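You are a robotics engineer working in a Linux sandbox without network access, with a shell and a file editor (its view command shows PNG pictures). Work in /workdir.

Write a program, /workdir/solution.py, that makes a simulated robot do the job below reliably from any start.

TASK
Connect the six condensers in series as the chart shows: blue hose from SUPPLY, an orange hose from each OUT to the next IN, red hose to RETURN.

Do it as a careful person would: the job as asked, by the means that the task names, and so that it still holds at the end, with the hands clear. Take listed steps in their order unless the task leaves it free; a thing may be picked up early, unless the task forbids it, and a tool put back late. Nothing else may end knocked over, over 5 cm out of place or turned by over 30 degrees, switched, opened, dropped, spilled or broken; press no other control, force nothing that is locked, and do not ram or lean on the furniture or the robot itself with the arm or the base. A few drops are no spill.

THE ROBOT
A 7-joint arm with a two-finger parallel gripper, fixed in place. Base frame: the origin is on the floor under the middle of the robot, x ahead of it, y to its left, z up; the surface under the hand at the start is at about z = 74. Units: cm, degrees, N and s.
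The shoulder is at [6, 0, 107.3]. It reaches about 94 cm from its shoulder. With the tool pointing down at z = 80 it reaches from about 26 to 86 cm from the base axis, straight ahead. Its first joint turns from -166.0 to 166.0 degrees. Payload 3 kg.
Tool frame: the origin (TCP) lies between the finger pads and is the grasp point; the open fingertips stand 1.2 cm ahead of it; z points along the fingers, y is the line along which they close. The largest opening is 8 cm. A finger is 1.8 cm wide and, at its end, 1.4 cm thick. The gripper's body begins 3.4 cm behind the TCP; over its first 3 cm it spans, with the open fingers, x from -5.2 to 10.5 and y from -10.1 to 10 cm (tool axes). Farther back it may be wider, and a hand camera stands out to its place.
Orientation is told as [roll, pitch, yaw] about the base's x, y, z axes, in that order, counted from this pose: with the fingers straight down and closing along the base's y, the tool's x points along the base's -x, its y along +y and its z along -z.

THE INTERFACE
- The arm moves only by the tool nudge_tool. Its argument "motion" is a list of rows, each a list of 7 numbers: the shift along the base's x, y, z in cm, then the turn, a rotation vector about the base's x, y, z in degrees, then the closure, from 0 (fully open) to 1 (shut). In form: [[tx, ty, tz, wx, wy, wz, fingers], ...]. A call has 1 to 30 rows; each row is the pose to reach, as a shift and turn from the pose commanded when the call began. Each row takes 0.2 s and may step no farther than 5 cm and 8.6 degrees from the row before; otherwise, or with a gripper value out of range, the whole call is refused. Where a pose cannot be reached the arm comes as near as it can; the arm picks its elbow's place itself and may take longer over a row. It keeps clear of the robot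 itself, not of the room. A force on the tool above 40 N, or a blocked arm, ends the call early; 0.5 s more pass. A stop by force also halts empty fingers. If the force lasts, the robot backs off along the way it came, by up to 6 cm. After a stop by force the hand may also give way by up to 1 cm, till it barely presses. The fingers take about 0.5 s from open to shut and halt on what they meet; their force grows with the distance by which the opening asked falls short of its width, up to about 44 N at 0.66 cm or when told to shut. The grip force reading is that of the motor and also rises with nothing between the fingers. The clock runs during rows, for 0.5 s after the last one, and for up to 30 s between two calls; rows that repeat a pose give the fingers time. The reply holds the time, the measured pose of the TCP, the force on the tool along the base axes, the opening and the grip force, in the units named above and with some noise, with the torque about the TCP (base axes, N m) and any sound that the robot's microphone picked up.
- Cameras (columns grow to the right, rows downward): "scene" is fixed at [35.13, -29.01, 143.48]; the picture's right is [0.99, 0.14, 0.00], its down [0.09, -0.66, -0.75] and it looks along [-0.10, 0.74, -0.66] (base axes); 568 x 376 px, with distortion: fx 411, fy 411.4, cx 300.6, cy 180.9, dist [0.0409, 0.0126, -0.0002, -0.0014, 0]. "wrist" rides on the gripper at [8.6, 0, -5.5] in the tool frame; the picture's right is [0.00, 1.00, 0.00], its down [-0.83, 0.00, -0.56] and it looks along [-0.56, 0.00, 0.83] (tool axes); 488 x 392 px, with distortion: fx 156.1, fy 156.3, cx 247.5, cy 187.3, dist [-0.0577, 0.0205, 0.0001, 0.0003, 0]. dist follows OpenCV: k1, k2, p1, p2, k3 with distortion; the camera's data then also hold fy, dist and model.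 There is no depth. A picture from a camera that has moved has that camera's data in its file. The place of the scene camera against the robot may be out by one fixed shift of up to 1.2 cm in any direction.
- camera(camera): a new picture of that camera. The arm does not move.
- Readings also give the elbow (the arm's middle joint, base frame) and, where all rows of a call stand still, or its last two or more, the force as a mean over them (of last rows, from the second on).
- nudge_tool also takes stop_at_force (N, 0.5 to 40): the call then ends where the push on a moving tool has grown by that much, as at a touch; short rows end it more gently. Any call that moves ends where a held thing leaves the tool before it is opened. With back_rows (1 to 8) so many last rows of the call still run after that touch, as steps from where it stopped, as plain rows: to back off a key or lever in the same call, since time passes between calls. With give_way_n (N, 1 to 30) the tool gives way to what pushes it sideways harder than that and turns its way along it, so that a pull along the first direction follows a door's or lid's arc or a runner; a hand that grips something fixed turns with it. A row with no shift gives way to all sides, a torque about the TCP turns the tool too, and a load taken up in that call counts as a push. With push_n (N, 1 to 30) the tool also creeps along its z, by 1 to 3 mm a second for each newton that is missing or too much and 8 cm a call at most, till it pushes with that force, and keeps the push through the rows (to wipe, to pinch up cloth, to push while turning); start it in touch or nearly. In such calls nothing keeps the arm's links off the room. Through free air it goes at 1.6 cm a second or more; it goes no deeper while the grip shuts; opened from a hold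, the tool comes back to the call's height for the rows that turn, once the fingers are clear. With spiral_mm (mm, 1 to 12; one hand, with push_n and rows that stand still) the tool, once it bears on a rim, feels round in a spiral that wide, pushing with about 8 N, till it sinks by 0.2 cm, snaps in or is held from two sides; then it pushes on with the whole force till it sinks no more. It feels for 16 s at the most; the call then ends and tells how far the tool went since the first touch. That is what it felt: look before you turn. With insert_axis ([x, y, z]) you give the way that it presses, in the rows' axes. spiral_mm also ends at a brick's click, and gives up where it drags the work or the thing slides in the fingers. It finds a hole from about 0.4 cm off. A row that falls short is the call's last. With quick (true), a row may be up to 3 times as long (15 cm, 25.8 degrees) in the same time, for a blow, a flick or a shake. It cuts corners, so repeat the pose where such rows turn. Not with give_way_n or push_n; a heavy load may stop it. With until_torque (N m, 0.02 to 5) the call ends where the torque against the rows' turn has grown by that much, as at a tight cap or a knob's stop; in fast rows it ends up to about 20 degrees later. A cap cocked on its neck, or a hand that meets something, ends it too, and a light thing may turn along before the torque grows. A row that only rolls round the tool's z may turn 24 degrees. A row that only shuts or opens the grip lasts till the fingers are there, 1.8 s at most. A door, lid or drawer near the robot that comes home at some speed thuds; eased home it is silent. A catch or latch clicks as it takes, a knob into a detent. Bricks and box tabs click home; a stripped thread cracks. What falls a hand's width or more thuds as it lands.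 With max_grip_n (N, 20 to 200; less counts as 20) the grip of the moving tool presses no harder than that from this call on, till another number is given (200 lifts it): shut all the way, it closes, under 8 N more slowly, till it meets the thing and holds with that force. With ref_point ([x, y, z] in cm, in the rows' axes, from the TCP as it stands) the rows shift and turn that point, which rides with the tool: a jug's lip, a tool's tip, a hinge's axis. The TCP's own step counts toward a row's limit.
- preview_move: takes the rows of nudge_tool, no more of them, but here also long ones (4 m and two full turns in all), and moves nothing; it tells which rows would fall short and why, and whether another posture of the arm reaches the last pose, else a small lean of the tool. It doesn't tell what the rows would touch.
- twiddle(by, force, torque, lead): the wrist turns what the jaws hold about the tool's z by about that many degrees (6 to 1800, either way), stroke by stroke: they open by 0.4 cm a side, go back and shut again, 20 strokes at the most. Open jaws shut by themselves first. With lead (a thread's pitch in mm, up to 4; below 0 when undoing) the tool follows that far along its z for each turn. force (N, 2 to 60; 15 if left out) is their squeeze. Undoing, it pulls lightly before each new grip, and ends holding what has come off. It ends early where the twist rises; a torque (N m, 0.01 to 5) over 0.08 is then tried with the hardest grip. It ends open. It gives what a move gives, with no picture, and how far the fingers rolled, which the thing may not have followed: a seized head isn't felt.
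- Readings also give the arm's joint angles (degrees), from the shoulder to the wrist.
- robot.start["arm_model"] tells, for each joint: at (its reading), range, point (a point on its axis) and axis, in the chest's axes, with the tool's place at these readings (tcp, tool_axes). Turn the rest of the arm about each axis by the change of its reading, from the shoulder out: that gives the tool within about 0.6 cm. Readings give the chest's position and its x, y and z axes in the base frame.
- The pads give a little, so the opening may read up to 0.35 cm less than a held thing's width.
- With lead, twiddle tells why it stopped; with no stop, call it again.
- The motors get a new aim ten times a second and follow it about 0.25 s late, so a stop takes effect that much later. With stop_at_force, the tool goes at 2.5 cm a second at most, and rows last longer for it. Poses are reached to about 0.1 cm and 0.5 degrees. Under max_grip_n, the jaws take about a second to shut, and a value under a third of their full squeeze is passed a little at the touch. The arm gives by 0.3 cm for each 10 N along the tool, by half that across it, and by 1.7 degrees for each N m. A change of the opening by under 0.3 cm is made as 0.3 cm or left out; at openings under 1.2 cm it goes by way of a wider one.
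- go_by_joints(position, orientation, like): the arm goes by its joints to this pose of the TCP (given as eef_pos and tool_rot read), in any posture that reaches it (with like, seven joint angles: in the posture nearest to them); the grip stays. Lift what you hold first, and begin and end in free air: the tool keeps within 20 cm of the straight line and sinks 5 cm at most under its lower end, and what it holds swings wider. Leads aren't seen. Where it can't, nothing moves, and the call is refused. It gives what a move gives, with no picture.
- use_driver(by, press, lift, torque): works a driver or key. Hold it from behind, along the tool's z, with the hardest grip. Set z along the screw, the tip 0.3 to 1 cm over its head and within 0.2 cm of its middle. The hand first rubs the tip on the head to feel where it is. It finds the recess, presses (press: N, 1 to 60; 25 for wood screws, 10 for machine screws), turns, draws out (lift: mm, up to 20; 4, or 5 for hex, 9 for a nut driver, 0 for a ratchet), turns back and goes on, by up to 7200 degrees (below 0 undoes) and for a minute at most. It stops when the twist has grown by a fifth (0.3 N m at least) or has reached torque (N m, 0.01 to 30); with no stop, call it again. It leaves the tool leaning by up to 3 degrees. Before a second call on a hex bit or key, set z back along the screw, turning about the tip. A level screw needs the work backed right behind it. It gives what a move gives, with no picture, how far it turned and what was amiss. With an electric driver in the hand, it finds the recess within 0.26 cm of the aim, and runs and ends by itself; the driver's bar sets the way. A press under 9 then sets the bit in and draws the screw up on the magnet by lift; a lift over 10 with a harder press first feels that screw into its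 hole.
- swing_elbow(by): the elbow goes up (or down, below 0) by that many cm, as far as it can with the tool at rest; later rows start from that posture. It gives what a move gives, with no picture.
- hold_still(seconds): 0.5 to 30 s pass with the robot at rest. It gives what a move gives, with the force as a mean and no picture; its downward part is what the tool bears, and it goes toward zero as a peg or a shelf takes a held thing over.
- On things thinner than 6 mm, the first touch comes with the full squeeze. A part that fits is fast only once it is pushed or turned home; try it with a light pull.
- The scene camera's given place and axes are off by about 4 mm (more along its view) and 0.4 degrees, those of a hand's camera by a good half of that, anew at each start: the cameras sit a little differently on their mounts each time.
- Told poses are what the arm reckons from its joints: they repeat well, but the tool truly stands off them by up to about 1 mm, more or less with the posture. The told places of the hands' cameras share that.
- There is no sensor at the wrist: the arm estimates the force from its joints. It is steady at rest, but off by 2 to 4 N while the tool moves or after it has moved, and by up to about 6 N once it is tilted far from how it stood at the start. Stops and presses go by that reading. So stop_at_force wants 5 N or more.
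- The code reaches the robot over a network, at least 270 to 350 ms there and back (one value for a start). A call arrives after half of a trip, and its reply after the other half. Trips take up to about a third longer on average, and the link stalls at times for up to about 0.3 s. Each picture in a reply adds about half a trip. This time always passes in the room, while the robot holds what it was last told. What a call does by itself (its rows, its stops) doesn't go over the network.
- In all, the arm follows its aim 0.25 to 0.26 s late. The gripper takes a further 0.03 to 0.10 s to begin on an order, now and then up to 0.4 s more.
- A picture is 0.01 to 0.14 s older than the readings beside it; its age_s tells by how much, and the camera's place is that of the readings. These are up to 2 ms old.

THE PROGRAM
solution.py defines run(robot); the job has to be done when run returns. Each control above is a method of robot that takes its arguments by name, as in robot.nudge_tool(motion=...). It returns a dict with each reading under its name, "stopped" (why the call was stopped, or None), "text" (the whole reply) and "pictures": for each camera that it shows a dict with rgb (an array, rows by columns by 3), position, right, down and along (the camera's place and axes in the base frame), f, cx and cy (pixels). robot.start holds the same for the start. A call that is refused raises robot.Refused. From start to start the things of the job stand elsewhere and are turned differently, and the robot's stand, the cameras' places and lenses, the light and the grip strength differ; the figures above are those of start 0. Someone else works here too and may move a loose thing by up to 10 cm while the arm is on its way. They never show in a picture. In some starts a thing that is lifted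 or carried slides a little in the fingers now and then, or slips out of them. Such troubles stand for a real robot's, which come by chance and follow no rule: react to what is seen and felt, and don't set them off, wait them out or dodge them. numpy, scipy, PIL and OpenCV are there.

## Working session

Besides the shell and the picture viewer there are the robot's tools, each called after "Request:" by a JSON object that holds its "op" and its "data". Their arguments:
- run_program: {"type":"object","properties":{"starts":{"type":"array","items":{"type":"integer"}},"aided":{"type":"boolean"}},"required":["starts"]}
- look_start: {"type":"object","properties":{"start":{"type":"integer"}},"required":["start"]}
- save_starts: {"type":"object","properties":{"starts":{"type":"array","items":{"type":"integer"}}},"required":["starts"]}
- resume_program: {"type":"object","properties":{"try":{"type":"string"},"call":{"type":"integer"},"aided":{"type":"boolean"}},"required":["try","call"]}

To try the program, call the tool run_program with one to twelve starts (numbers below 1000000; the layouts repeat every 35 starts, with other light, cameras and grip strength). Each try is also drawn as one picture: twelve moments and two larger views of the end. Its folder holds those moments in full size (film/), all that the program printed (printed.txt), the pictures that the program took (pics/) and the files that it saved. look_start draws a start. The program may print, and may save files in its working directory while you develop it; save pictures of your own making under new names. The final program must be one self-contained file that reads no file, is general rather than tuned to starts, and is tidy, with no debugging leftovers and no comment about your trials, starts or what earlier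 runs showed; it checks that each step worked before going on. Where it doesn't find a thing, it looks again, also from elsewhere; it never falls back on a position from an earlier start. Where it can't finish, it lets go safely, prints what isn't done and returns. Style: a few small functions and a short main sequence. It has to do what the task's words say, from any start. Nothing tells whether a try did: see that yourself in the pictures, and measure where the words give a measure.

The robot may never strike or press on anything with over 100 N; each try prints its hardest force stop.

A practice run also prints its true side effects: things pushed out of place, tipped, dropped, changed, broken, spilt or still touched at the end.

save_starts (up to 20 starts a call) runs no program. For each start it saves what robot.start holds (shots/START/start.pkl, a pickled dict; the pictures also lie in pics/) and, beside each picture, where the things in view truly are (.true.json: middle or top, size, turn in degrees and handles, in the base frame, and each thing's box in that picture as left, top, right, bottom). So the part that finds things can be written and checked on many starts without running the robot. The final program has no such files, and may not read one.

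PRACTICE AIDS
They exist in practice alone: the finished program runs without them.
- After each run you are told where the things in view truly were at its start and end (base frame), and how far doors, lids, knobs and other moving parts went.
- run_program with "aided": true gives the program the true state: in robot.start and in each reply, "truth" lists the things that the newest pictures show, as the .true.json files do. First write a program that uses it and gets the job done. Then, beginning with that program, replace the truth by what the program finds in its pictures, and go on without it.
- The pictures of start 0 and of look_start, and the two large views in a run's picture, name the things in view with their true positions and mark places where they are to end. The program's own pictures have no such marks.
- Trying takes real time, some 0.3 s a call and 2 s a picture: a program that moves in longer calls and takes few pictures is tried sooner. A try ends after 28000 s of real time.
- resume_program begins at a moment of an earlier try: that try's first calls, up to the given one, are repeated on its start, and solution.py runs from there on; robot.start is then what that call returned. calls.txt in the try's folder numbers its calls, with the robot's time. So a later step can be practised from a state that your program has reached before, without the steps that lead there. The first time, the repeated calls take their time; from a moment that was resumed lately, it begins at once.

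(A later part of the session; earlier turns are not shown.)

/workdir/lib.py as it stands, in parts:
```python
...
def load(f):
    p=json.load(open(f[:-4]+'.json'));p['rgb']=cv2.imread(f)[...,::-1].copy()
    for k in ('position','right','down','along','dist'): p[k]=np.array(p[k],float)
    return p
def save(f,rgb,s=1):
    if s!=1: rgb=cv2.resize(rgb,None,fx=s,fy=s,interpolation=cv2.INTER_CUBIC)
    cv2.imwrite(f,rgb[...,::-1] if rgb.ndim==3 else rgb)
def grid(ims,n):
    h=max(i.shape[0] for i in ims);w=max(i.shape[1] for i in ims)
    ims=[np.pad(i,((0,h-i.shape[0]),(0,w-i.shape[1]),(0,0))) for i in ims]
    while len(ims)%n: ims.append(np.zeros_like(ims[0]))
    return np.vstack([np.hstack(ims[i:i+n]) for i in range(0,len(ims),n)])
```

Request:
{"op": "run_program", "data": {"starts": [36389,19172,54024,3166,69767,66004,51484,38383,26538,41272,48387,64825], "aided": false}}

```text
start 36389: the program ran to its end; ended at 1681 s after 868 calls; force stops 0; side effects: none; picture: runs/031_start36389/film.png
truly, at the start (base frame, cm): blue hose middle [29.4, 59.8, 75.6]; hose coupling middle [24.9, 59.1, 74.6], turned -52.0 degrees; hose coupling middle [27.8, 55.7, 74.6], turned -46.0 degrees; orange hose middle [12.8, 78.3, 74.4]; hose coupling middle [3.9, 76.1, 74.6], turned -62.0 degrees; hose coupling middle [5.9, 72.1, 74.6], turned -62.0 degrees; orange hose middle [13.5, 63.2, 74.4]; hose coupling middle [6.8, 57.0, 74.6], turned -33.0 degrees; hose coupling middle [10.4, 54.5, 74.6], turned -34.0 degrees; orange hose middle [45.7, 40.3, 74.4]; hose coupling middle [39.1, 35.6, 74.6], turned -34.0 degrees; hose coupling middle [42.6, 33.0, 74.6], turned -35.0 degrees; orange hose middle [37.3, 52.6, 77.5]; hose coupling middle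 [29.6, 49.9, 74.6], turned -53.0 degrees; hose coupling middle [32.5, 46.0, 74.6], turned -51.0 degrees; orange hose middle [53.6, 26.5, 74.4]
truly, at the end (base frame, cm): blue hose middle [23.5, 74.8, 84.1]; hose coupling middle [21.4, 76.4, 79.9], turned 31.0 degrees; hose coupling middle [24.6, 73.4, 80.0], turned 41.0 degrees; orange hose middle [43.3, 55.1, 88.8]; hose coupling middle [41.7, 56.0, 79.8], turned -37.0 degrees; hose coupling middle [44.4, 53.3, 79.8], turned -37.0 degrees; orange hose middle [28.5, 69.8, 88.8]; hose coupling middle [26.9, 70.9, 79.8], turned -55.0 degrees; hose coupling middle [29.6, 68.2, 79.8], turned -54.0 degrees; orange hose middle [33.8, 64.4, 87.6]; hose coupling middle [31.9, 66.0, 79.8], turned -56.0 degrees; hose coupling middle [34.6, 63.3, 79.9], turned -54.0 degrees; orange hose middle [36.5, 57.2, 87.3]; hose coupling middle [36.8, 61.0, 79.8], turned -44.0 degrees; hose coupling middle [39.5, 58.3, 79.8], turned -29.0 degrees; orange hose middle [48.2, 50.0, 88.8]
All hoses are connected.

start 19172: the program ran to its end; ended at 1626 s after 853 calls; force stops 0; side effects: none; picture: runs/031_start19172/film.png
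truly, at the start (base frame, cm): blue hose middle [39.9, 56.4, 74.7]; hose coupling middle [33.7, 58.1, 74.6], turned -70.0 degrees; hose coupling middle [35.2, 54.0, 74.6], turned -71.0 degrees; orange hose middle [26.5, 69.2, 74.4]; hose coupling middle [19.7, 68.3, 74.6], turned -81.0 degrees; hose coupling middle [20.5, 64.0, 74.6], turned -82.0 degrees; orange hose middle [31.4, 61.2, 74.4]; hose coupling middle [22.8, 59.4, 74.6], turned -57.0 degrees; hose coupling middle [25.3, 55.8, 74.6], turned -57.0 degrees; orange hose middle [51.6, 32.8, 74.4]; hose coupling middle [44.4, 27.1, 74.6], turned -38.0 degrees; hose coupling middle [47.9, 24.4, 74.6], turned -38.0 degrees; orange hose middle [40.0, 48.3, 74.4]; hose coupling middle [33.3, 41.5, 74.6], turned -14.0 degrees; hose coupling middle [37.5, 40.5, 74.6], turned -14.0 degrees; orange hose middle [62.1, 25.6, 74.4]
truly, at the end (base frame, cm): blue hose middle [37.1, 71.0, 84.7]; hose coupling middle [34.6, 71.3, 79.9], turned 77.0 degrees; hose coupling middle [37.8, 68.2, 79.9], turned 78.0 degrees; orange hose middle [44.3, 60.5, 86.6]; hose coupling middle [44.6, 60.4, 79.8], turned -45.0 degrees; hose coupling middle [47.2, 57.6, 79.8], turned -38.0 degrees; orange hose middle [42.1, 63.7, 88.0]; hose coupling middle [39.9, 65.6, 79.8], turned -49.0 degrees; hose coupling middle [42.5, 62.8, 79.8], turned -46.0 degrees; orange hose middle [55.4, 48.6, 88.8]; hose coupling middle [54.0, 50.0, 79.8], turned -58.0 degrees; hose coupling middle [56.6, 47.2, 79.8], turned -58.0 degrees; orange hose middle [53.1, 52.1, 87.8]; hose coupling middle [49.4, 55.3, 79.8], turned -57.0 degrees; hose coupling middle [52.0, 52.5, 79.9], turned -55.0 degrees; orange hose middle [60.4, 43.8, 88.8]
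All hoses are connected.

start 54024: the program ran to its end; ended at 2642 s after 1336 calls; force stops 0; side effects: none; picture: runs/031_start54024/film.png
truly, at the start (base frame, cm): blue hose middle [19.3, 57.0, 74.7]; hose coupling middle [10.4, 57.4, 74.6], turned -77.0 degrees; hose coupling middle [10.6, 53.9, 74.7], turned -83.0 degrees; orange hose middle [9.5, 78.0, 74.4]; hose coupling middle [0.4, 79.9, 74.6], turned -61.0 degrees; hose coupling middle [2.5, 76.1, 74.6], turned -61.0 degrees; orange hose middle [15.9, 70.7, 76.3]; hose coupling middle [8.7, 66.1, 74.7], turned -47.0 degrees; hose coupling middle [11.8, 62.8, 74.7], turned -47.0 degrees; orange hose middle [44.2, 42.8, 76.4]; hose coupling middle [35.5, 41.4, 74.6], turned -66.0 degrees; hose coupling middle [37.3, 37.4, 74.6], turned -66.0 degrees; orange hose middle [18.3, 61.0, 75.2]; hose coupling middle [19.2, 51.8, 74.8], turned 21.0 degrees; hose coupling middle [24.3, 53.7, 74.7], turned 26.0 degrees; orange hose middle [53.1, 35.0, 74.4]
truly, at the end (base frame, cm): blue hose middle [18.5, 79.5, 88.8]; hose coupling middle [20.3, 77.9, 79.8], turned 144.0 degrees; hose coupling middle [17.0, 81.2, 79.8], turned 138.0 degrees; orange hose middle [37.1, 62.0, 86.7]; hose coupling middle [32.5, 65.8, 79.8], turned -53.0 degrees; hose coupling middle [35.2, 63.1, 79.8], turned -54.0 degrees; orange hose middle [20.3, 72.7, 83.6]; hose coupling middle [22.6, 75.7, 79.8], turned -50.0 degrees; hose coupling middle [25.2, 73.0, 79.8], turned -35.0 degrees; orange hose middle [27.6, 67.9, 88.3]; hose coupling middle [27.5, 70.7, 79.8], turned -48.0 degrees; hose coupling middle [30.2, 68.1, 79.9], turned -33.0 degrees; orange hose middle [38.8, 59.6, 88.8]; hose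 coupling middle [37.4, 60.8, 79.8], turned -53.0 degrees; hose coupling middle [40.2, 58.2, 79.8], turned -50.0 degrees; orange hose middle [43.8, 54.8, 88.8]
All hoses are connected.

start 3166: the program ran to its end; ended at 2383 s after 1253 calls; force stops 0; side effects: bank hose red6 a on the floor; bank hose red6 b on the floor; picture: runs/031_start3166/film.png
truly, at the start (base frame, cm): blue hose middle [22.5, 65.2, 77.7]; hose coupling middle [16.1, 60.7, 74.6], turned -39.0 degrees; hose coupling middle [19.5, 58.0, 74.6], turned -39.0 degrees; orange hose middle [9.3, 68.8, 74.4]; hose coupling middle [0.6, 65.7, 74.6], turned -56.0 degrees; hose coupling middle [3.1, 62.0, 74.6], turned -57.0 degrees; orange hose middle [16.5, 61.0, 74.4]; hose coupling middle [7.7, 58.8, 74.6], turned -66.0 degrees; hose coupling middle [9.5, 54.8, 74.6], turned -66.0 degrees; orange hose middle [43.1, 43.2, 76.6]; hose coupling middle [40.1, 35.2, 74.7], turned -8.0 degrees; hose coupling middle [44.4, 34.6, 74.6], turned -8.0 degrees; orange hose middle [30.7, 53.4, 74.4]; hose coupling middle [21.4, 53.9, 74.6], turned -52.0 degrees; hose coupling middle [24.1, 50.4, 74.6], turned -52.0 degrees; orange hose middle [46.4, 32.1, 74.4]
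truly, at the end (base frame, cm): blue hose middle [28.5, 69.5, 87.5]; hose coupling middle [27.5, 67.7, 79.9], turned 60.0 degrees; hose coupling middle [24.3, 71.0, 79.8], turned 62.0 degrees; orange hose middle [41.2, 54.4, 88.8]; hose coupling middle [39.9, 55.6, 79.8], turned -34.0 degrees; hose coupling middle [42.6, 53.0, 79.8], turned -36.0 degrees; orange hose middle [31.1, 64.5, 88.8]; hose coupling middle [29.9, 65.4, 79.8], turned -57.0 degrees; hose coupling middle [32.6, 62.7, 79.8], turned -55.0 degrees; orange hose middle [51.3, 44.0, 88.3]; hose coupling middle [52.5, 43.2, 79.8], turned -129.0 degrees; hose coupling middle [50.1, 45.8, 79.9], turned -113.0 degrees; orange hose middle [39.6, 56.8, 86.6]; hose coupling middle [34.9, 60.5, 79.9], turned -52.0 degrees; hose coupling middle [37.6, 57.9, 79.8], turned -54.0 degrees; orange hose middle [47.7, 48.6, 88.6]
Not surely connected: OUT 6, RETURN

start 69767: the program ran to its end; ended at 2228 s after 1151 calls; force stops 0; side effects: none; picture: runs/031_start69767/film.png
truly, at the start (base frame, cm): blue hose middle [48.7, 39.9, 74.6]; hose coupling middle [44.0, 34.6, 74.6], turned -23.0 degrees; hose coupling middle [47.8, 32.8, 74.6], turned -25.0 degrees; orange hose middle [36.3, 45.0, 74.4]; hose coupling middle [27.0, 44.9, 74.6], turned -75.0 degrees; hose coupling middle [28.2, 40.5, 74.6], turned -75.0 degrees; orange hose middle [42.7, 45.3, 76.6]; hose coupling middle [34.2, 43.4, 74.6], turned -59.0 degrees; hose coupling middle [36.6, 39.5, 74.6], turned -59.0 degrees; orange hose middle [67.2, 18.9, 74.4]; hose coupling middle [59.5, 17.6, 74.6], turned -65.0 degrees; hose coupling middle [61.2, 13.7, 74.6], turned -66.0 degrees; orange hose middle [52.1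, 31.6, 74.4]; hose coupling middle [43.7, 27.2, 74.6], turned -32.0 degrees; hose coupling middle [47.4, 24.9, 74.6], turned -32.0 degrees; orange hose middle [73.8, 11.5, 74.7]
truly, at the end (base frame, cm): blue hose middle [48.7, 50.4, 86.8]; hose coupling middle [46.7, 51.9, 79.8], turned -44.0 degrees; hose coupling middle [50.0, 48.6, 79.8], turned -44.0 degrees; orange hose middle [53.5, 44.9, 88.8]; hose coupling middle [52.1, 46.2, 79.8], turned -37.0 degrees; hose coupling middle [54.8, 43.5, 79.8], turned -39.0 degrees; orange hose middle [66.6, 28.1, 88.1]; hose coupling middle [66.6, 31.0, 79.8], turned -55.0 degrees; hose coupling middle [69.3, 28.3, 79.9], turned -55.0 degrees; orange hose middle [62.9, 34.8, 87.4]; hose coupling middle [61.8, 36.1, 79.8], turned -35.0 degrees; hose coupling middle [64.4, 33.3, 79.9], turned -40.0 degrees; orange hose middle [60.6, 37.8, 87.8]; hose coupling middle [57.0, 41.2, 79.8], turned -57.0 degrees; hose coupling middle [59.6, 38.4, 79.8], turned -58.0 degrees; orange hose middle [72.5, 25.9, 82.7]
All hoses are connected.

start 66004: the program ran to its end; ended at 3236 s after 1728 calls; force stops 0; side effects: none; picture: runs/031_start66004/film.png
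truly, at the start (base frame, cm): blue hose middle [31.1, 63.7, 74.4]; hose coupling middle [23.2, 61.0, 74.6], turned -38.0 degrees; hose coupling middle [26.6, 58.2, 74.6], turned -39.0 degrees; orange hose middle [17.5, 79.6, 74.4]; hose coupling middle [9.5, 74.9, 74.6], turned -46.0 degrees; hose coupling middle [12.6, 71.7, 74.6], turned -46.0 degrees; orange hose middle [23.0, 75.2, 76.8]; hose coupling middle [21.0, 67.8, 74.7], turned -13.0 degrees; hose coupling middle [25.3, 66.9, 74.6], turned -13.0 degrees; orange hose middle [52.3, 42.7, 75.0]; hose coupling middle [49.0, 43.0, 74.6], turned -42.0 degrees; hose coupling middle [52.2, 40.0, 74.7], turned -42.0 degrees; orange hose middle [37.7, 56.2, 74.7]; hose coupling middle [30.7, 53.7, 74.6], turned -60.0 degrees; hose coupling middle [32.9, 49.9, 74.6], turned -61.0 degrees; orange hose middle [54.4, 36.4, 74.4]
truly, at the end (base frame, cm): blue hose middle [32.2, 74.1, 86.9]; hose coupling middle [28.6, 77.1, 79.8], turned -52.0 degrees; hose coupling middle [31.9, 73.8, 79.8], turned -45.0 degrees; orange hose middle [35.5, 70.2, 88.8]; hose coupling middle [34.1, 71.5, 79.8], turned -37.0 degrees; hose coupling middle [36.8, 68.8, 79.8], turned -39.0 degrees; orange hose middle [21.8, 64.7, 76.3]; hose coupling middle [16.6, 59.0, 74.7], turned -53.0 degrees; hose coupling middle [18.3, 57.0, 74.7], turned -54.0 degrees; orange hose middle [33.3, 50.5, 74.8]; hose coupling middle [29.6, 48.2, 74.7], turned 66.0 degrees; hose coupling middle [31.9, 51.4, 74.9], turned 109.0 degrees; orange hose middle [44.6, 60.6, 87.2]; hose coupling middle [44.0, 61.5, 79.8], turned -46.0 degrees; hose coupling middle [46.7, 58.8, 79.8], turned -44.0 degrees; orange hose middle [40.5, 65.6, 88.7]
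Not surely connected: OUT 4, IN 5, OUT 5, IN 6, OUT 6, RETURN

start 51484: the program ran to its end; ended at 3222 s after 1612 calls; force stops 1, the hardest at 40 N; side effects: none; picture: runs/031_start51484/film.png
truly, at the start (base frame, cm): blue hose middle [25.7, 50.3, 74.4]; hose coupling middle [18.2, 44.9, 74.6], turned -40.0 degrees; hose coupling middle [21.6, 42.1, 74.6], turned -40.0 degrees; orange hose middle [13.3, 71.4, 74.4]; hose coupling middle [5.3, 66.8, 74.6], turned -46.0 degrees; hose coupling middle [8.4, 63.6, 74.6], turned -46.0 degrees; orange hose middle [16.5, 58.9, 74.4]; hose coupling middle [8.0, 55.3, 74.6], turned -53.0 degrees; hose coupling middle [10.6, 51.8, 74.6], turned -53.0 degrees; orange hose middle [52.8, 38.6, 78.1]; hose coupling middle [45.2, 39.1, 74.6], turned -68.0 degrees; hose coupling middle [46.9, 35.0, 74.6], turned -68.0 degrees; orange hose middle [37.0, 49.6, 74.6]; hose coupling middle [31.3, 47.8, 74.6], turned -72.0 degrees; hose coupling middle [32.6, 43.7, 74.7], turned -73.0 degrees; orange hose middle [56.3, 33.5, 77.2]
truly, at the end (base frame, cm): blue hose middle [30.1, 68.2, 88.8]; hose coupling middle [28.2, 69.8, 79.8], turned -52.0 degrees; hose coupling middle [31.5, 66.5, 79.8], turned -52.0 degrees; orange hose middle [45.3, 53.3, 88.8]; hose coupling middle [43.8, 54.4, 79.8], turned -38.0 degrees; hose coupling middle [46.5, 51.7, 79.8], turned -38.0 degrees; orange hose middle [35.4, 63.2, 88.8]; hose coupling middle [33.8, 64.2, 79.8], turned -34.0 degrees; hose coupling middle [36.5, 61.6, 79.8], turned -35.0 degrees; orange hose middle [50.4, 45.2, 84.0]; hose coupling middle [48.8, 49.5, 79.9], turned 2.0 degrees; hose coupling middle [51.5, 46.8, 79.9], turned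 -7.0 degrees; orange hose middle [38.6, 59.3, 85.8]; hose coupling middle [38.8, 59.3, 79.8], turned -38.0 degrees; hose coupling middle [41.5, 56.7, 79.9], turned -36.0 degrees; orange hose middle [53.3, 39.9, 83.4]
Not surely connected: OUT 6, RETURN

start 38383: the program ran to its end; ended at 1706 s after 886 calls; force stops 0; side effects: none; picture: runs/031_start38383/film.png
truly, at the start (base frame, cm): blue hose middle [20.9, 57.0, 75.5]; hose coupling middle [12.5, 61.0, 74.7], turned -101.0 degrees; hose coupling middle [12.0, 54.6, 74.7], turned -91.0 degrees; orange hose middle [10.2, 71.6, 74.4]; hose coupling middle [1.0, 71.2, 74.6], turned -74.0 degrees; hose coupling middle [2.2, 67.0, 74.6], turned -74.0 degrees; orange hose middle [14.6, 55.0, 75.1]; hose coupling middle [6.0, 57.8, 74.6], turned -98.0 degrees; hose coupling middle [7.1, 58.8, 75.3], turned -131.0 degrees; orange hose middle [39.7, 36.9, 74.4]; hose coupling middle [32.5, 31.1, 74.6], turned -38.0 degrees; hose coupling middle [36.0, 28.4, 74.6], turned -38.0 degrees; orange hose middle [16.0, 54.0, 76.0]; hose coupling middle [9.7, 47.1, 74.7], turned -17.0 degrees; hose coupling middle [14.8, 44.7, 74.8], turned -26.0 degrees; orange hose middle [57.6, 32.6, 74.4]
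truly, at the end (base frame, cm): blue hose middle [20.5, 75.1, 87.5]; hose coupling middle [20.7, 78.2, 79.8], turned -65.0 degrees; hose coupling middle [24.0, 74.9, 79.8], turned -50.0 degrees; orange hose middle [28.3, 72.1, 88.7]; hose coupling middle [26.3, 72.6, 79.8], turned -50.0 degrees; hose coupling middle [29.0, 69.9, 79.9], turned -36.0 degrees; orange hose middle [47.3, 51.5, 88.8]; hose coupling middle [48.8, 50.2, 79.8], turned 133.0 degrees; hose coupling middle [46.1, 52.8, 79.9], turned 129.0 degrees; orange hose middle [32.8, 66.6, 88.8]; hose coupling middle [31.3, 67.7, 79.8], turned -53.0 degrees; hose coupling middle [33.9, 65.0, 79.8], turned -52.0 degrees; orange hose middle [37.5, 61.8, 88.8]; hose coupling middle [36.2, 62.7, 79.8], turned 30.0 degrees; hose coupling middle [38.9, 60.0, 79.8], turned -27.0 degrees; orange hose middle [42.6, 56.8, 88.8]
All hoses are connected.

start 26538: the program ran to its end; ended at 3210 s after 1654 calls; force stops 0; side effects: none; picture: runs/031_start26538/film.png
truly, at the start (base frame, cm): blue hose middle [68.6, 23.6, 74.4]; hose coupling middle [59.5, 25.4, 74.6], turned -87.0 degrees; hose coupling middle [59.7, 21.0, 74.6], turned -87.0 degrees; orange hose middle [64.4, 37.1, 74.4]; hose coupling middle [57.6, 42.0, 74.6], turned -127.0 degrees; hose coupling middle [55.0, 38.5, 74.6], turned -127.0 degrees; orange hose middle [72.8, 31.1, 75.8]; hose coupling middle [69.3, 33.5, 74.6], turned -102.0 degrees; hose coupling middle [68.3, 29.3, 74.6], turned -102.0 degrees; orange hose middle [71.8, -2.7, 74.4]; hose coupling middle [65.7, 1.0, 74.6], turned -102.0 degrees; hose coupling middle [64.8, -3.3, 74.6], turned -103.0 degrees; orange hose middle [71.1, 13.3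, 76.5]; hose coupling middle [62.8, 16.4, 74.6], turned -94.0 degrees; hose coupling middle [62.5, 12.0, 74.6], turned -94.0 degrees; orange hose middle [72.2, -14.4, 74.7]
truly, at the end (base frame, cm): blue hose middle [79.7, 32.9, 88.8]; hose coupling middle [79.4, 35.3, 79.8], turned -83.0 degrees; hose coupling middle [79.4, 30.6, 79.8], turned -84.0 degrees; orange hose middle [80.2, 28.2, 88.1]; hose coupling middle [79.3, 27.4, 79.8], turned -101.0 degrees; hose coupling middle [79.2, 23.7, 79.9], turned -105.0 degrees; orange hose middle [81.4, 16.3, 80.1]; hose coupling middle [75.7, 14.7, 79.4], turned -45.0 degrees; orange hose middle [73.1, 32.2, 77.1]; hose coupling middle [73.3, 21.3, 74.9], turned 172.0 degrees; hose coupling middle [69.9, 29.7, 74.7], turned 156.0 degrees; orange hose middle [77.2, 18.2, 85.4]; hose coupling middle [79.3, 20.3, 79.9], turned -106.0 degrees; hose coupling middle [79.1, 16.5, 79.9], turned -84.0 degrees; orange hose middle [81.6, 5.3, 83.8]; hose coupling middle [78.9, 6.4, 79.9], turned 19.0 degrees
Not surely connected: OUT 3, IN 4, OUT 5, IN 6, OUT 6, RETURN

start 41272: the program ran to its end; ended at 2133 s after 1120 calls; force stops 3, the hardest at 41 N; side effects: none; picture: runs/031_start41272/film.png
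truly, at the start (base frame, cm): blue hose middle [56.5, 8.3, 77.3]; hose coupling middle [48.5, 9.0, 74.6], turned -81.0 degrees; hose coupling middle [49.1, 4.6, 74.6], turned -82.0 degrees; orange hose middle [52.3, 35.1, 74.4]; hose coupling middle [44.9, 40.2, 74.6], turned -113.0 degrees; hose coupling middle [44.0, 38.4, 74.6], turned -125.0 degrees; orange hose middle [49.7, 23.0, 74.8]; hose coupling middle [41.1, 24.6, 74.8], turned 69.0 degrees; hose coupling middle [41.0, 22.8, 74.7], turned 102.0 degrees; orange hose middle [50.3, -9.7, 74.4]; hose coupling middle [41.4, -7.2, 74.6], turned -92.0 degrees; hose coupling middle [41.2, -11.6, 74.6], turned -92.0 degrees; orange hose middle [50.4, 14.7, 74.4]; hose coupling middle [41.2, 15.4, 74.6], turned -81.0 degrees; hose coupling middle [41.9, 11.1, 74.6], turned -81.0 degrees; orange hose middle [52.4, -18.4, 74.4]
truly, at the end (base frame, cm): blue hose middle [59.4, 29.1, 87.1]; hose coupling middle [62.5, 30.8, 79.8], turned -101.0 degrees; hose coupling middle [62.5, 26.2, 79.9], turned -79.0 degrees; orange hose middle [62.8, 0.3, 88.9]; hose coupling middle [62.3, 2.0, 79.8], turned -84.0 degrees; hose coupling middle [62.3, -1.8, 80.0], turned -86.0 degrees; orange hose middle [62.9, -6.7, 88.9]; hose coupling middle [62.3, -8.8, 80.0], turned 72.0 degrees; hose coupling middle [62.3, -5.0, 79.9], turned 82.0 degrees; orange hose middle [62.7, 14.1, 88.8]; hose coupling middle [62.4, 16.0, 79.8], turned -101.0 degrees; hose coupling middle [62.4, 12.1, 79.9], turned -103.0 degrees; orange hose middle [62.7, 21.1, 88.8]; hose coupling middle [62.5, 23.0, 79.8], turned -101.0 degrees; hose coupling middle [62.4, 19.1, 79.9], turned -100.0 degrees; orange hose middle [62.9, 8.4, 87.7]
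All hoses are connected.

start 48387: the program ran to its end; ended at 1557 s after 782 calls; force stops 0; side effects: none; picture: runs/031_start48387/film.png
truly, at the start (base frame, cm): blue hose middle [26.3, 52.7, 74.4]; hose coupling middle [20.1, 49.1, 74.6], turned -22.0 degrees; hose coupling middle [24.1, 47.4, 74.6], turned -23.0 degrees; orange hose middle [14.6, 66.4, 74.4]; hose coupling middle [8.1, 65.6, 74.6], turned -58.0 degrees; hose coupling middle [10.3, 61.8, 74.6], turned -60.0 degrees; orange hose middle [15.6, 52.0, 74.4]; hose coupling middle [7.8, 47.1, 74.6], turned -44.0 degrees; hose coupling middle [11.0, 44.1, 74.6], turned -44.0 degrees; orange hose middle [44.5, 34.0, 76.8]; hose coupling middle [39.6, 26.8, 74.7], turned -24.0 degrees; hose coupling middle [43.6, 25.3, 74.6], turned -24.0 degrees; orange hose middle [29.9, 49.1, 76.6]; hose coupling middle [25.2, 42.0, 74.7], turned -16.0 degrees; hose coupling middle [29.4, 40.8, 74.6], turned -17.0 degrees; orange hose middle [48.6, 19.5, 74.4]
truly, at the end (base frame, cm): blue hose middle [25.0, 64.5, 85.5]; hose coupling middle [21.3, 67.3, 79.8], turned -51.0 degrees; hose coupling middle [24.6, 64.1, 79.8], turned -48.0 degrees; orange hose middle [48.5, 40.3, 85.8]; hose coupling middle [46.7, 42.0, 79.8], turned -37.0 degrees; hose coupling middle [49.4, 39.4, 79.8], turned -37.0 degrees; orange hose middle [28.3, 60.4, 88.8]; hose coupling middle [26.8, 61.8, 79.8], turned -55.0 degrees; hose coupling middle [29.5, 59.1, 79.9], turned -54.0 degrees; orange hose middle [41.2, 45.0, 88.3]; hose coupling middle [41.7, 47.0, 79.9], turned -48.0 degrees; hose coupling middle [44.5, 44.3, 79.8], turned -44.0 degrees; orange hose middle [31.9, 53.4, 87.7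]; hose coupling middle [31.8, 56.8, 79.8], turned -46.0 degrees; hose coupling middle [34.5, 54.2, 79.9], turned -44.0 degrees; orange hose middle [38.4, 50.8, 88.8]
All hoses are connected.

start 64825: the program ran to its end; ended at 1414 s after 759 calls; force stops 0; side effects: none; picture: runs/031_start64825/film.png
truly, at the start (base frame, cm): blue hose middle [57.3, 31.3, 74.4]; hose coupling middle [48.9, 35.1, 74.6], turned -100.0 degrees; hose coupling middle [48.1, 30.8, 74.6], turned -100.0 degrees; orange hose middle [54.1, 53.0, 74.4]; hose coupling middle [45.0, 52.0, 74.6], turned -70.0 degrees; hose coupling middle [46.5, 47.8, 74.6], turned -70.0 degrees; orange hose middle [61.7, 43.1, 75.2]; hose coupling middle [56.0, 45.5, 74.6], turned -76.0 degrees; hose coupling middle [56.9, 41.3, 74.6], turned -77.0 degrees; orange hose middle [56.1, 7.3, 74.4]; hose coupling middle [47.0, 8.7, 74.6], turned -85.0 degrees; hose coupling middle [47.4, 4.3, 74.6], turned -85.0 degrees; orange hose middle [60.5, 12.0, 76.5]; hose coupling middle [53.3, 15.0, 74.7], turned -96.0 degrees; hose coupling middle [52.8, 10.6, 74.7], turned -95.0 degrees; orange hose middle [53.5, -2.7, 74.4]
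truly, at the end (base frame, cm): blue hose middle [67.6, 45.7, 88.8]; hose coupling middle [67.2, 48.1, 79.8], turned -89.0 degrees; hose coupling middle [67.3, 43.4, 79.8], turned -93.0 degrees; orange hose middle [67.7, 31.3, 88.8]; hose coupling middle [67.5, 33.2, 79.8], turned -80.0 degrees; hose coupling middle [67.7, 29.4, 79.9], turned -80.0 degrees; orange hose middle [68.4, 36.7, 84.7]; hose coupling middle [67.4, 40.2, 79.8], turned -72.0 degrees; hose coupling middle [67.6, 36.4, 79.9], turned -60.0 degrees; orange hose middle [68.6, 10.4, 88.8]; hose coupling middle [68.2, 12.2, 79.8], turned -98.0 degrees; hose coupling middle [68.3, 8.4, 79.8], turned -98.0 degrees; orange hose middle [66.0, 17.8, 87.2]; hose coupling middle [68.0, 19.2, 79.8], turned -111.0 degrees; hose coupling middle [68.0, 15.4, 79.9], turned -124.0 degrees; orange hose middle [68.2, 24.3, 88.8]
All hoses are connected.
```

```bash
cd /workdir; ls runs/031_start3166 runs/031_start3166/film; ls runs/031_start3166/pics | wc -l; head -5 runs/031_start3166/calls.txt | cut -c1-250; grep -n -i "thud\|floor" runs/031_start3166/calls.txt | cut -c1-250 | head; cat runs/031_start3166/printed.txt
```

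```text
runs/031_start3166:
calls.txt
film
film.png
pics
printed.txt
solution.py

runs/031_start3166/film:
00_0s.png
01_63s.png
02_127s.png
03_240s.png
04_354s.png
05_582s.png
06_797s.png
07_1149s.png
08_1344s.png
09_1666s.png
10_1948s.png
11_2383s.png
592
1 10.6 s nudge_tool
2 12.8 s nudge_tool
3 16.4 s go_by_joints
4 18.3 s go_by_joints
5 20.3 s nudge_tool
Not surely connected: OUT 6, RETURN
```

View /workdir/runs/031_start3166/film.png

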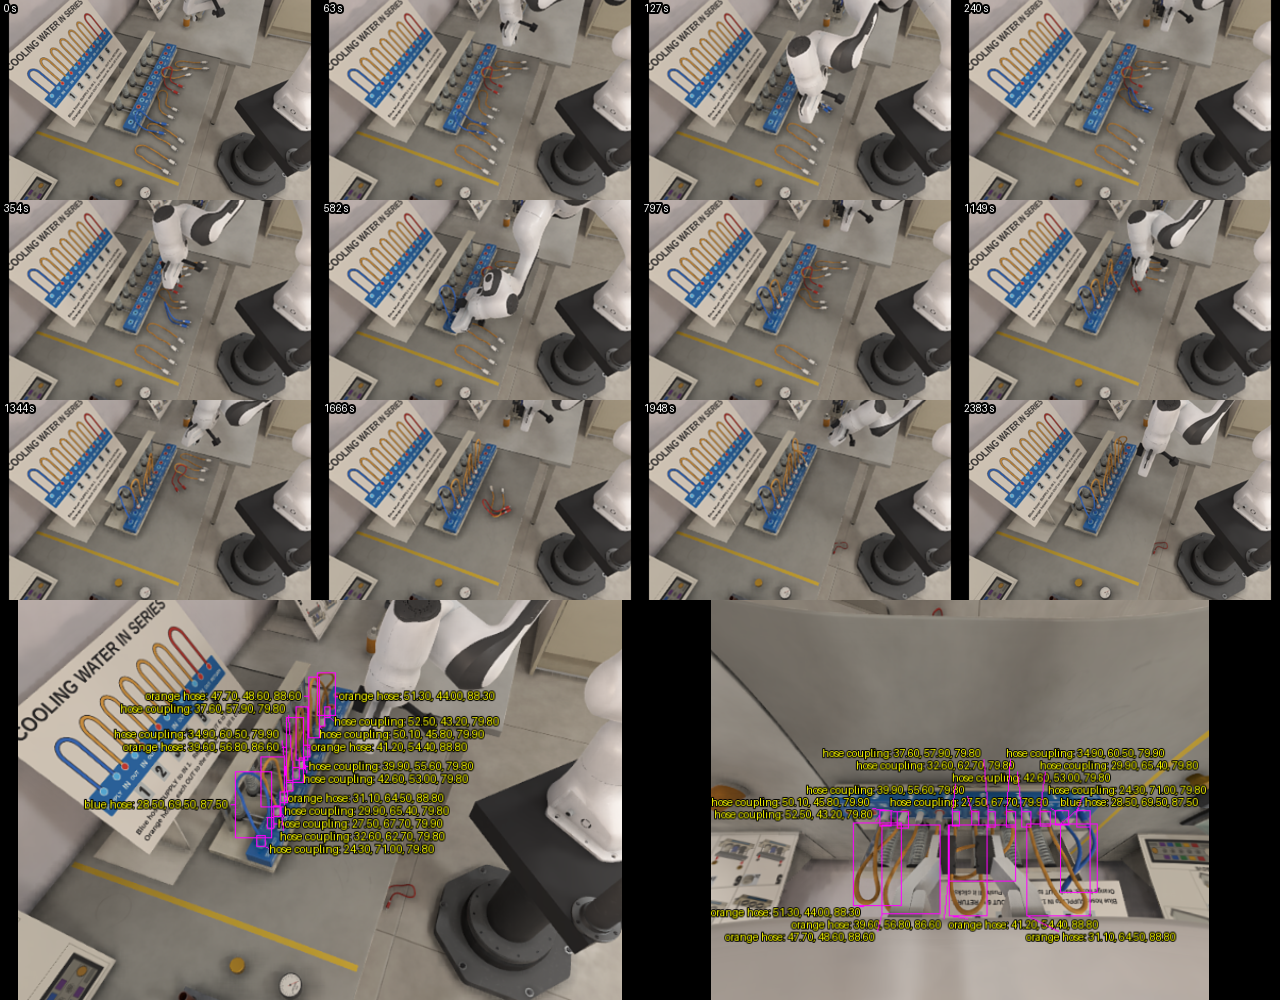

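```bash
cd /workdir && cat > cv.py <<'EOF'
import sys,glob,os,cv2,numpy as np
from lib import load,save,grid
def pics(d):
    fs=sorted(glob.glob(d+'/pics/*wrist.png'),key=lambda f:int(os.path.basename(f).split('_')[0]))
    ts=[float(l.split()[1]) for l in open(d+'/calls.txt') if 'camera' in l]
    return fs[-len(ts):],ts
if __name__=='__main__':
    d='runs/031_start'+sys.argv[1]; fs,ts=pics(d)
    sel=[i for i,t in enumerate(ts) if float(sys.argv[2])<=t<=float(sys.argv[3])][int(sys.argv[5]) if len(sys.argv)>5 else 0::int(sys.argv[4])][:20]
    ims=[]
    for i in sel:
        im=load(fs[i])['rgb'][:300,40:450].copy(); cv2.putText(im,'%d t%d'%(i,ts[i]),(3,14),0,.5,(255,255,0),1); ims.append(im)
    save('v/a.png',grid(ims,4)); print(sel,len(fs),len(ts))
EOF
python3 cv.py 3166 1530 1850 2
```

```text
[148, 150, 152, 154, 156, 158, 160, 162, 164, 166, 168, 170, 172, 174, 176] 294 294
```

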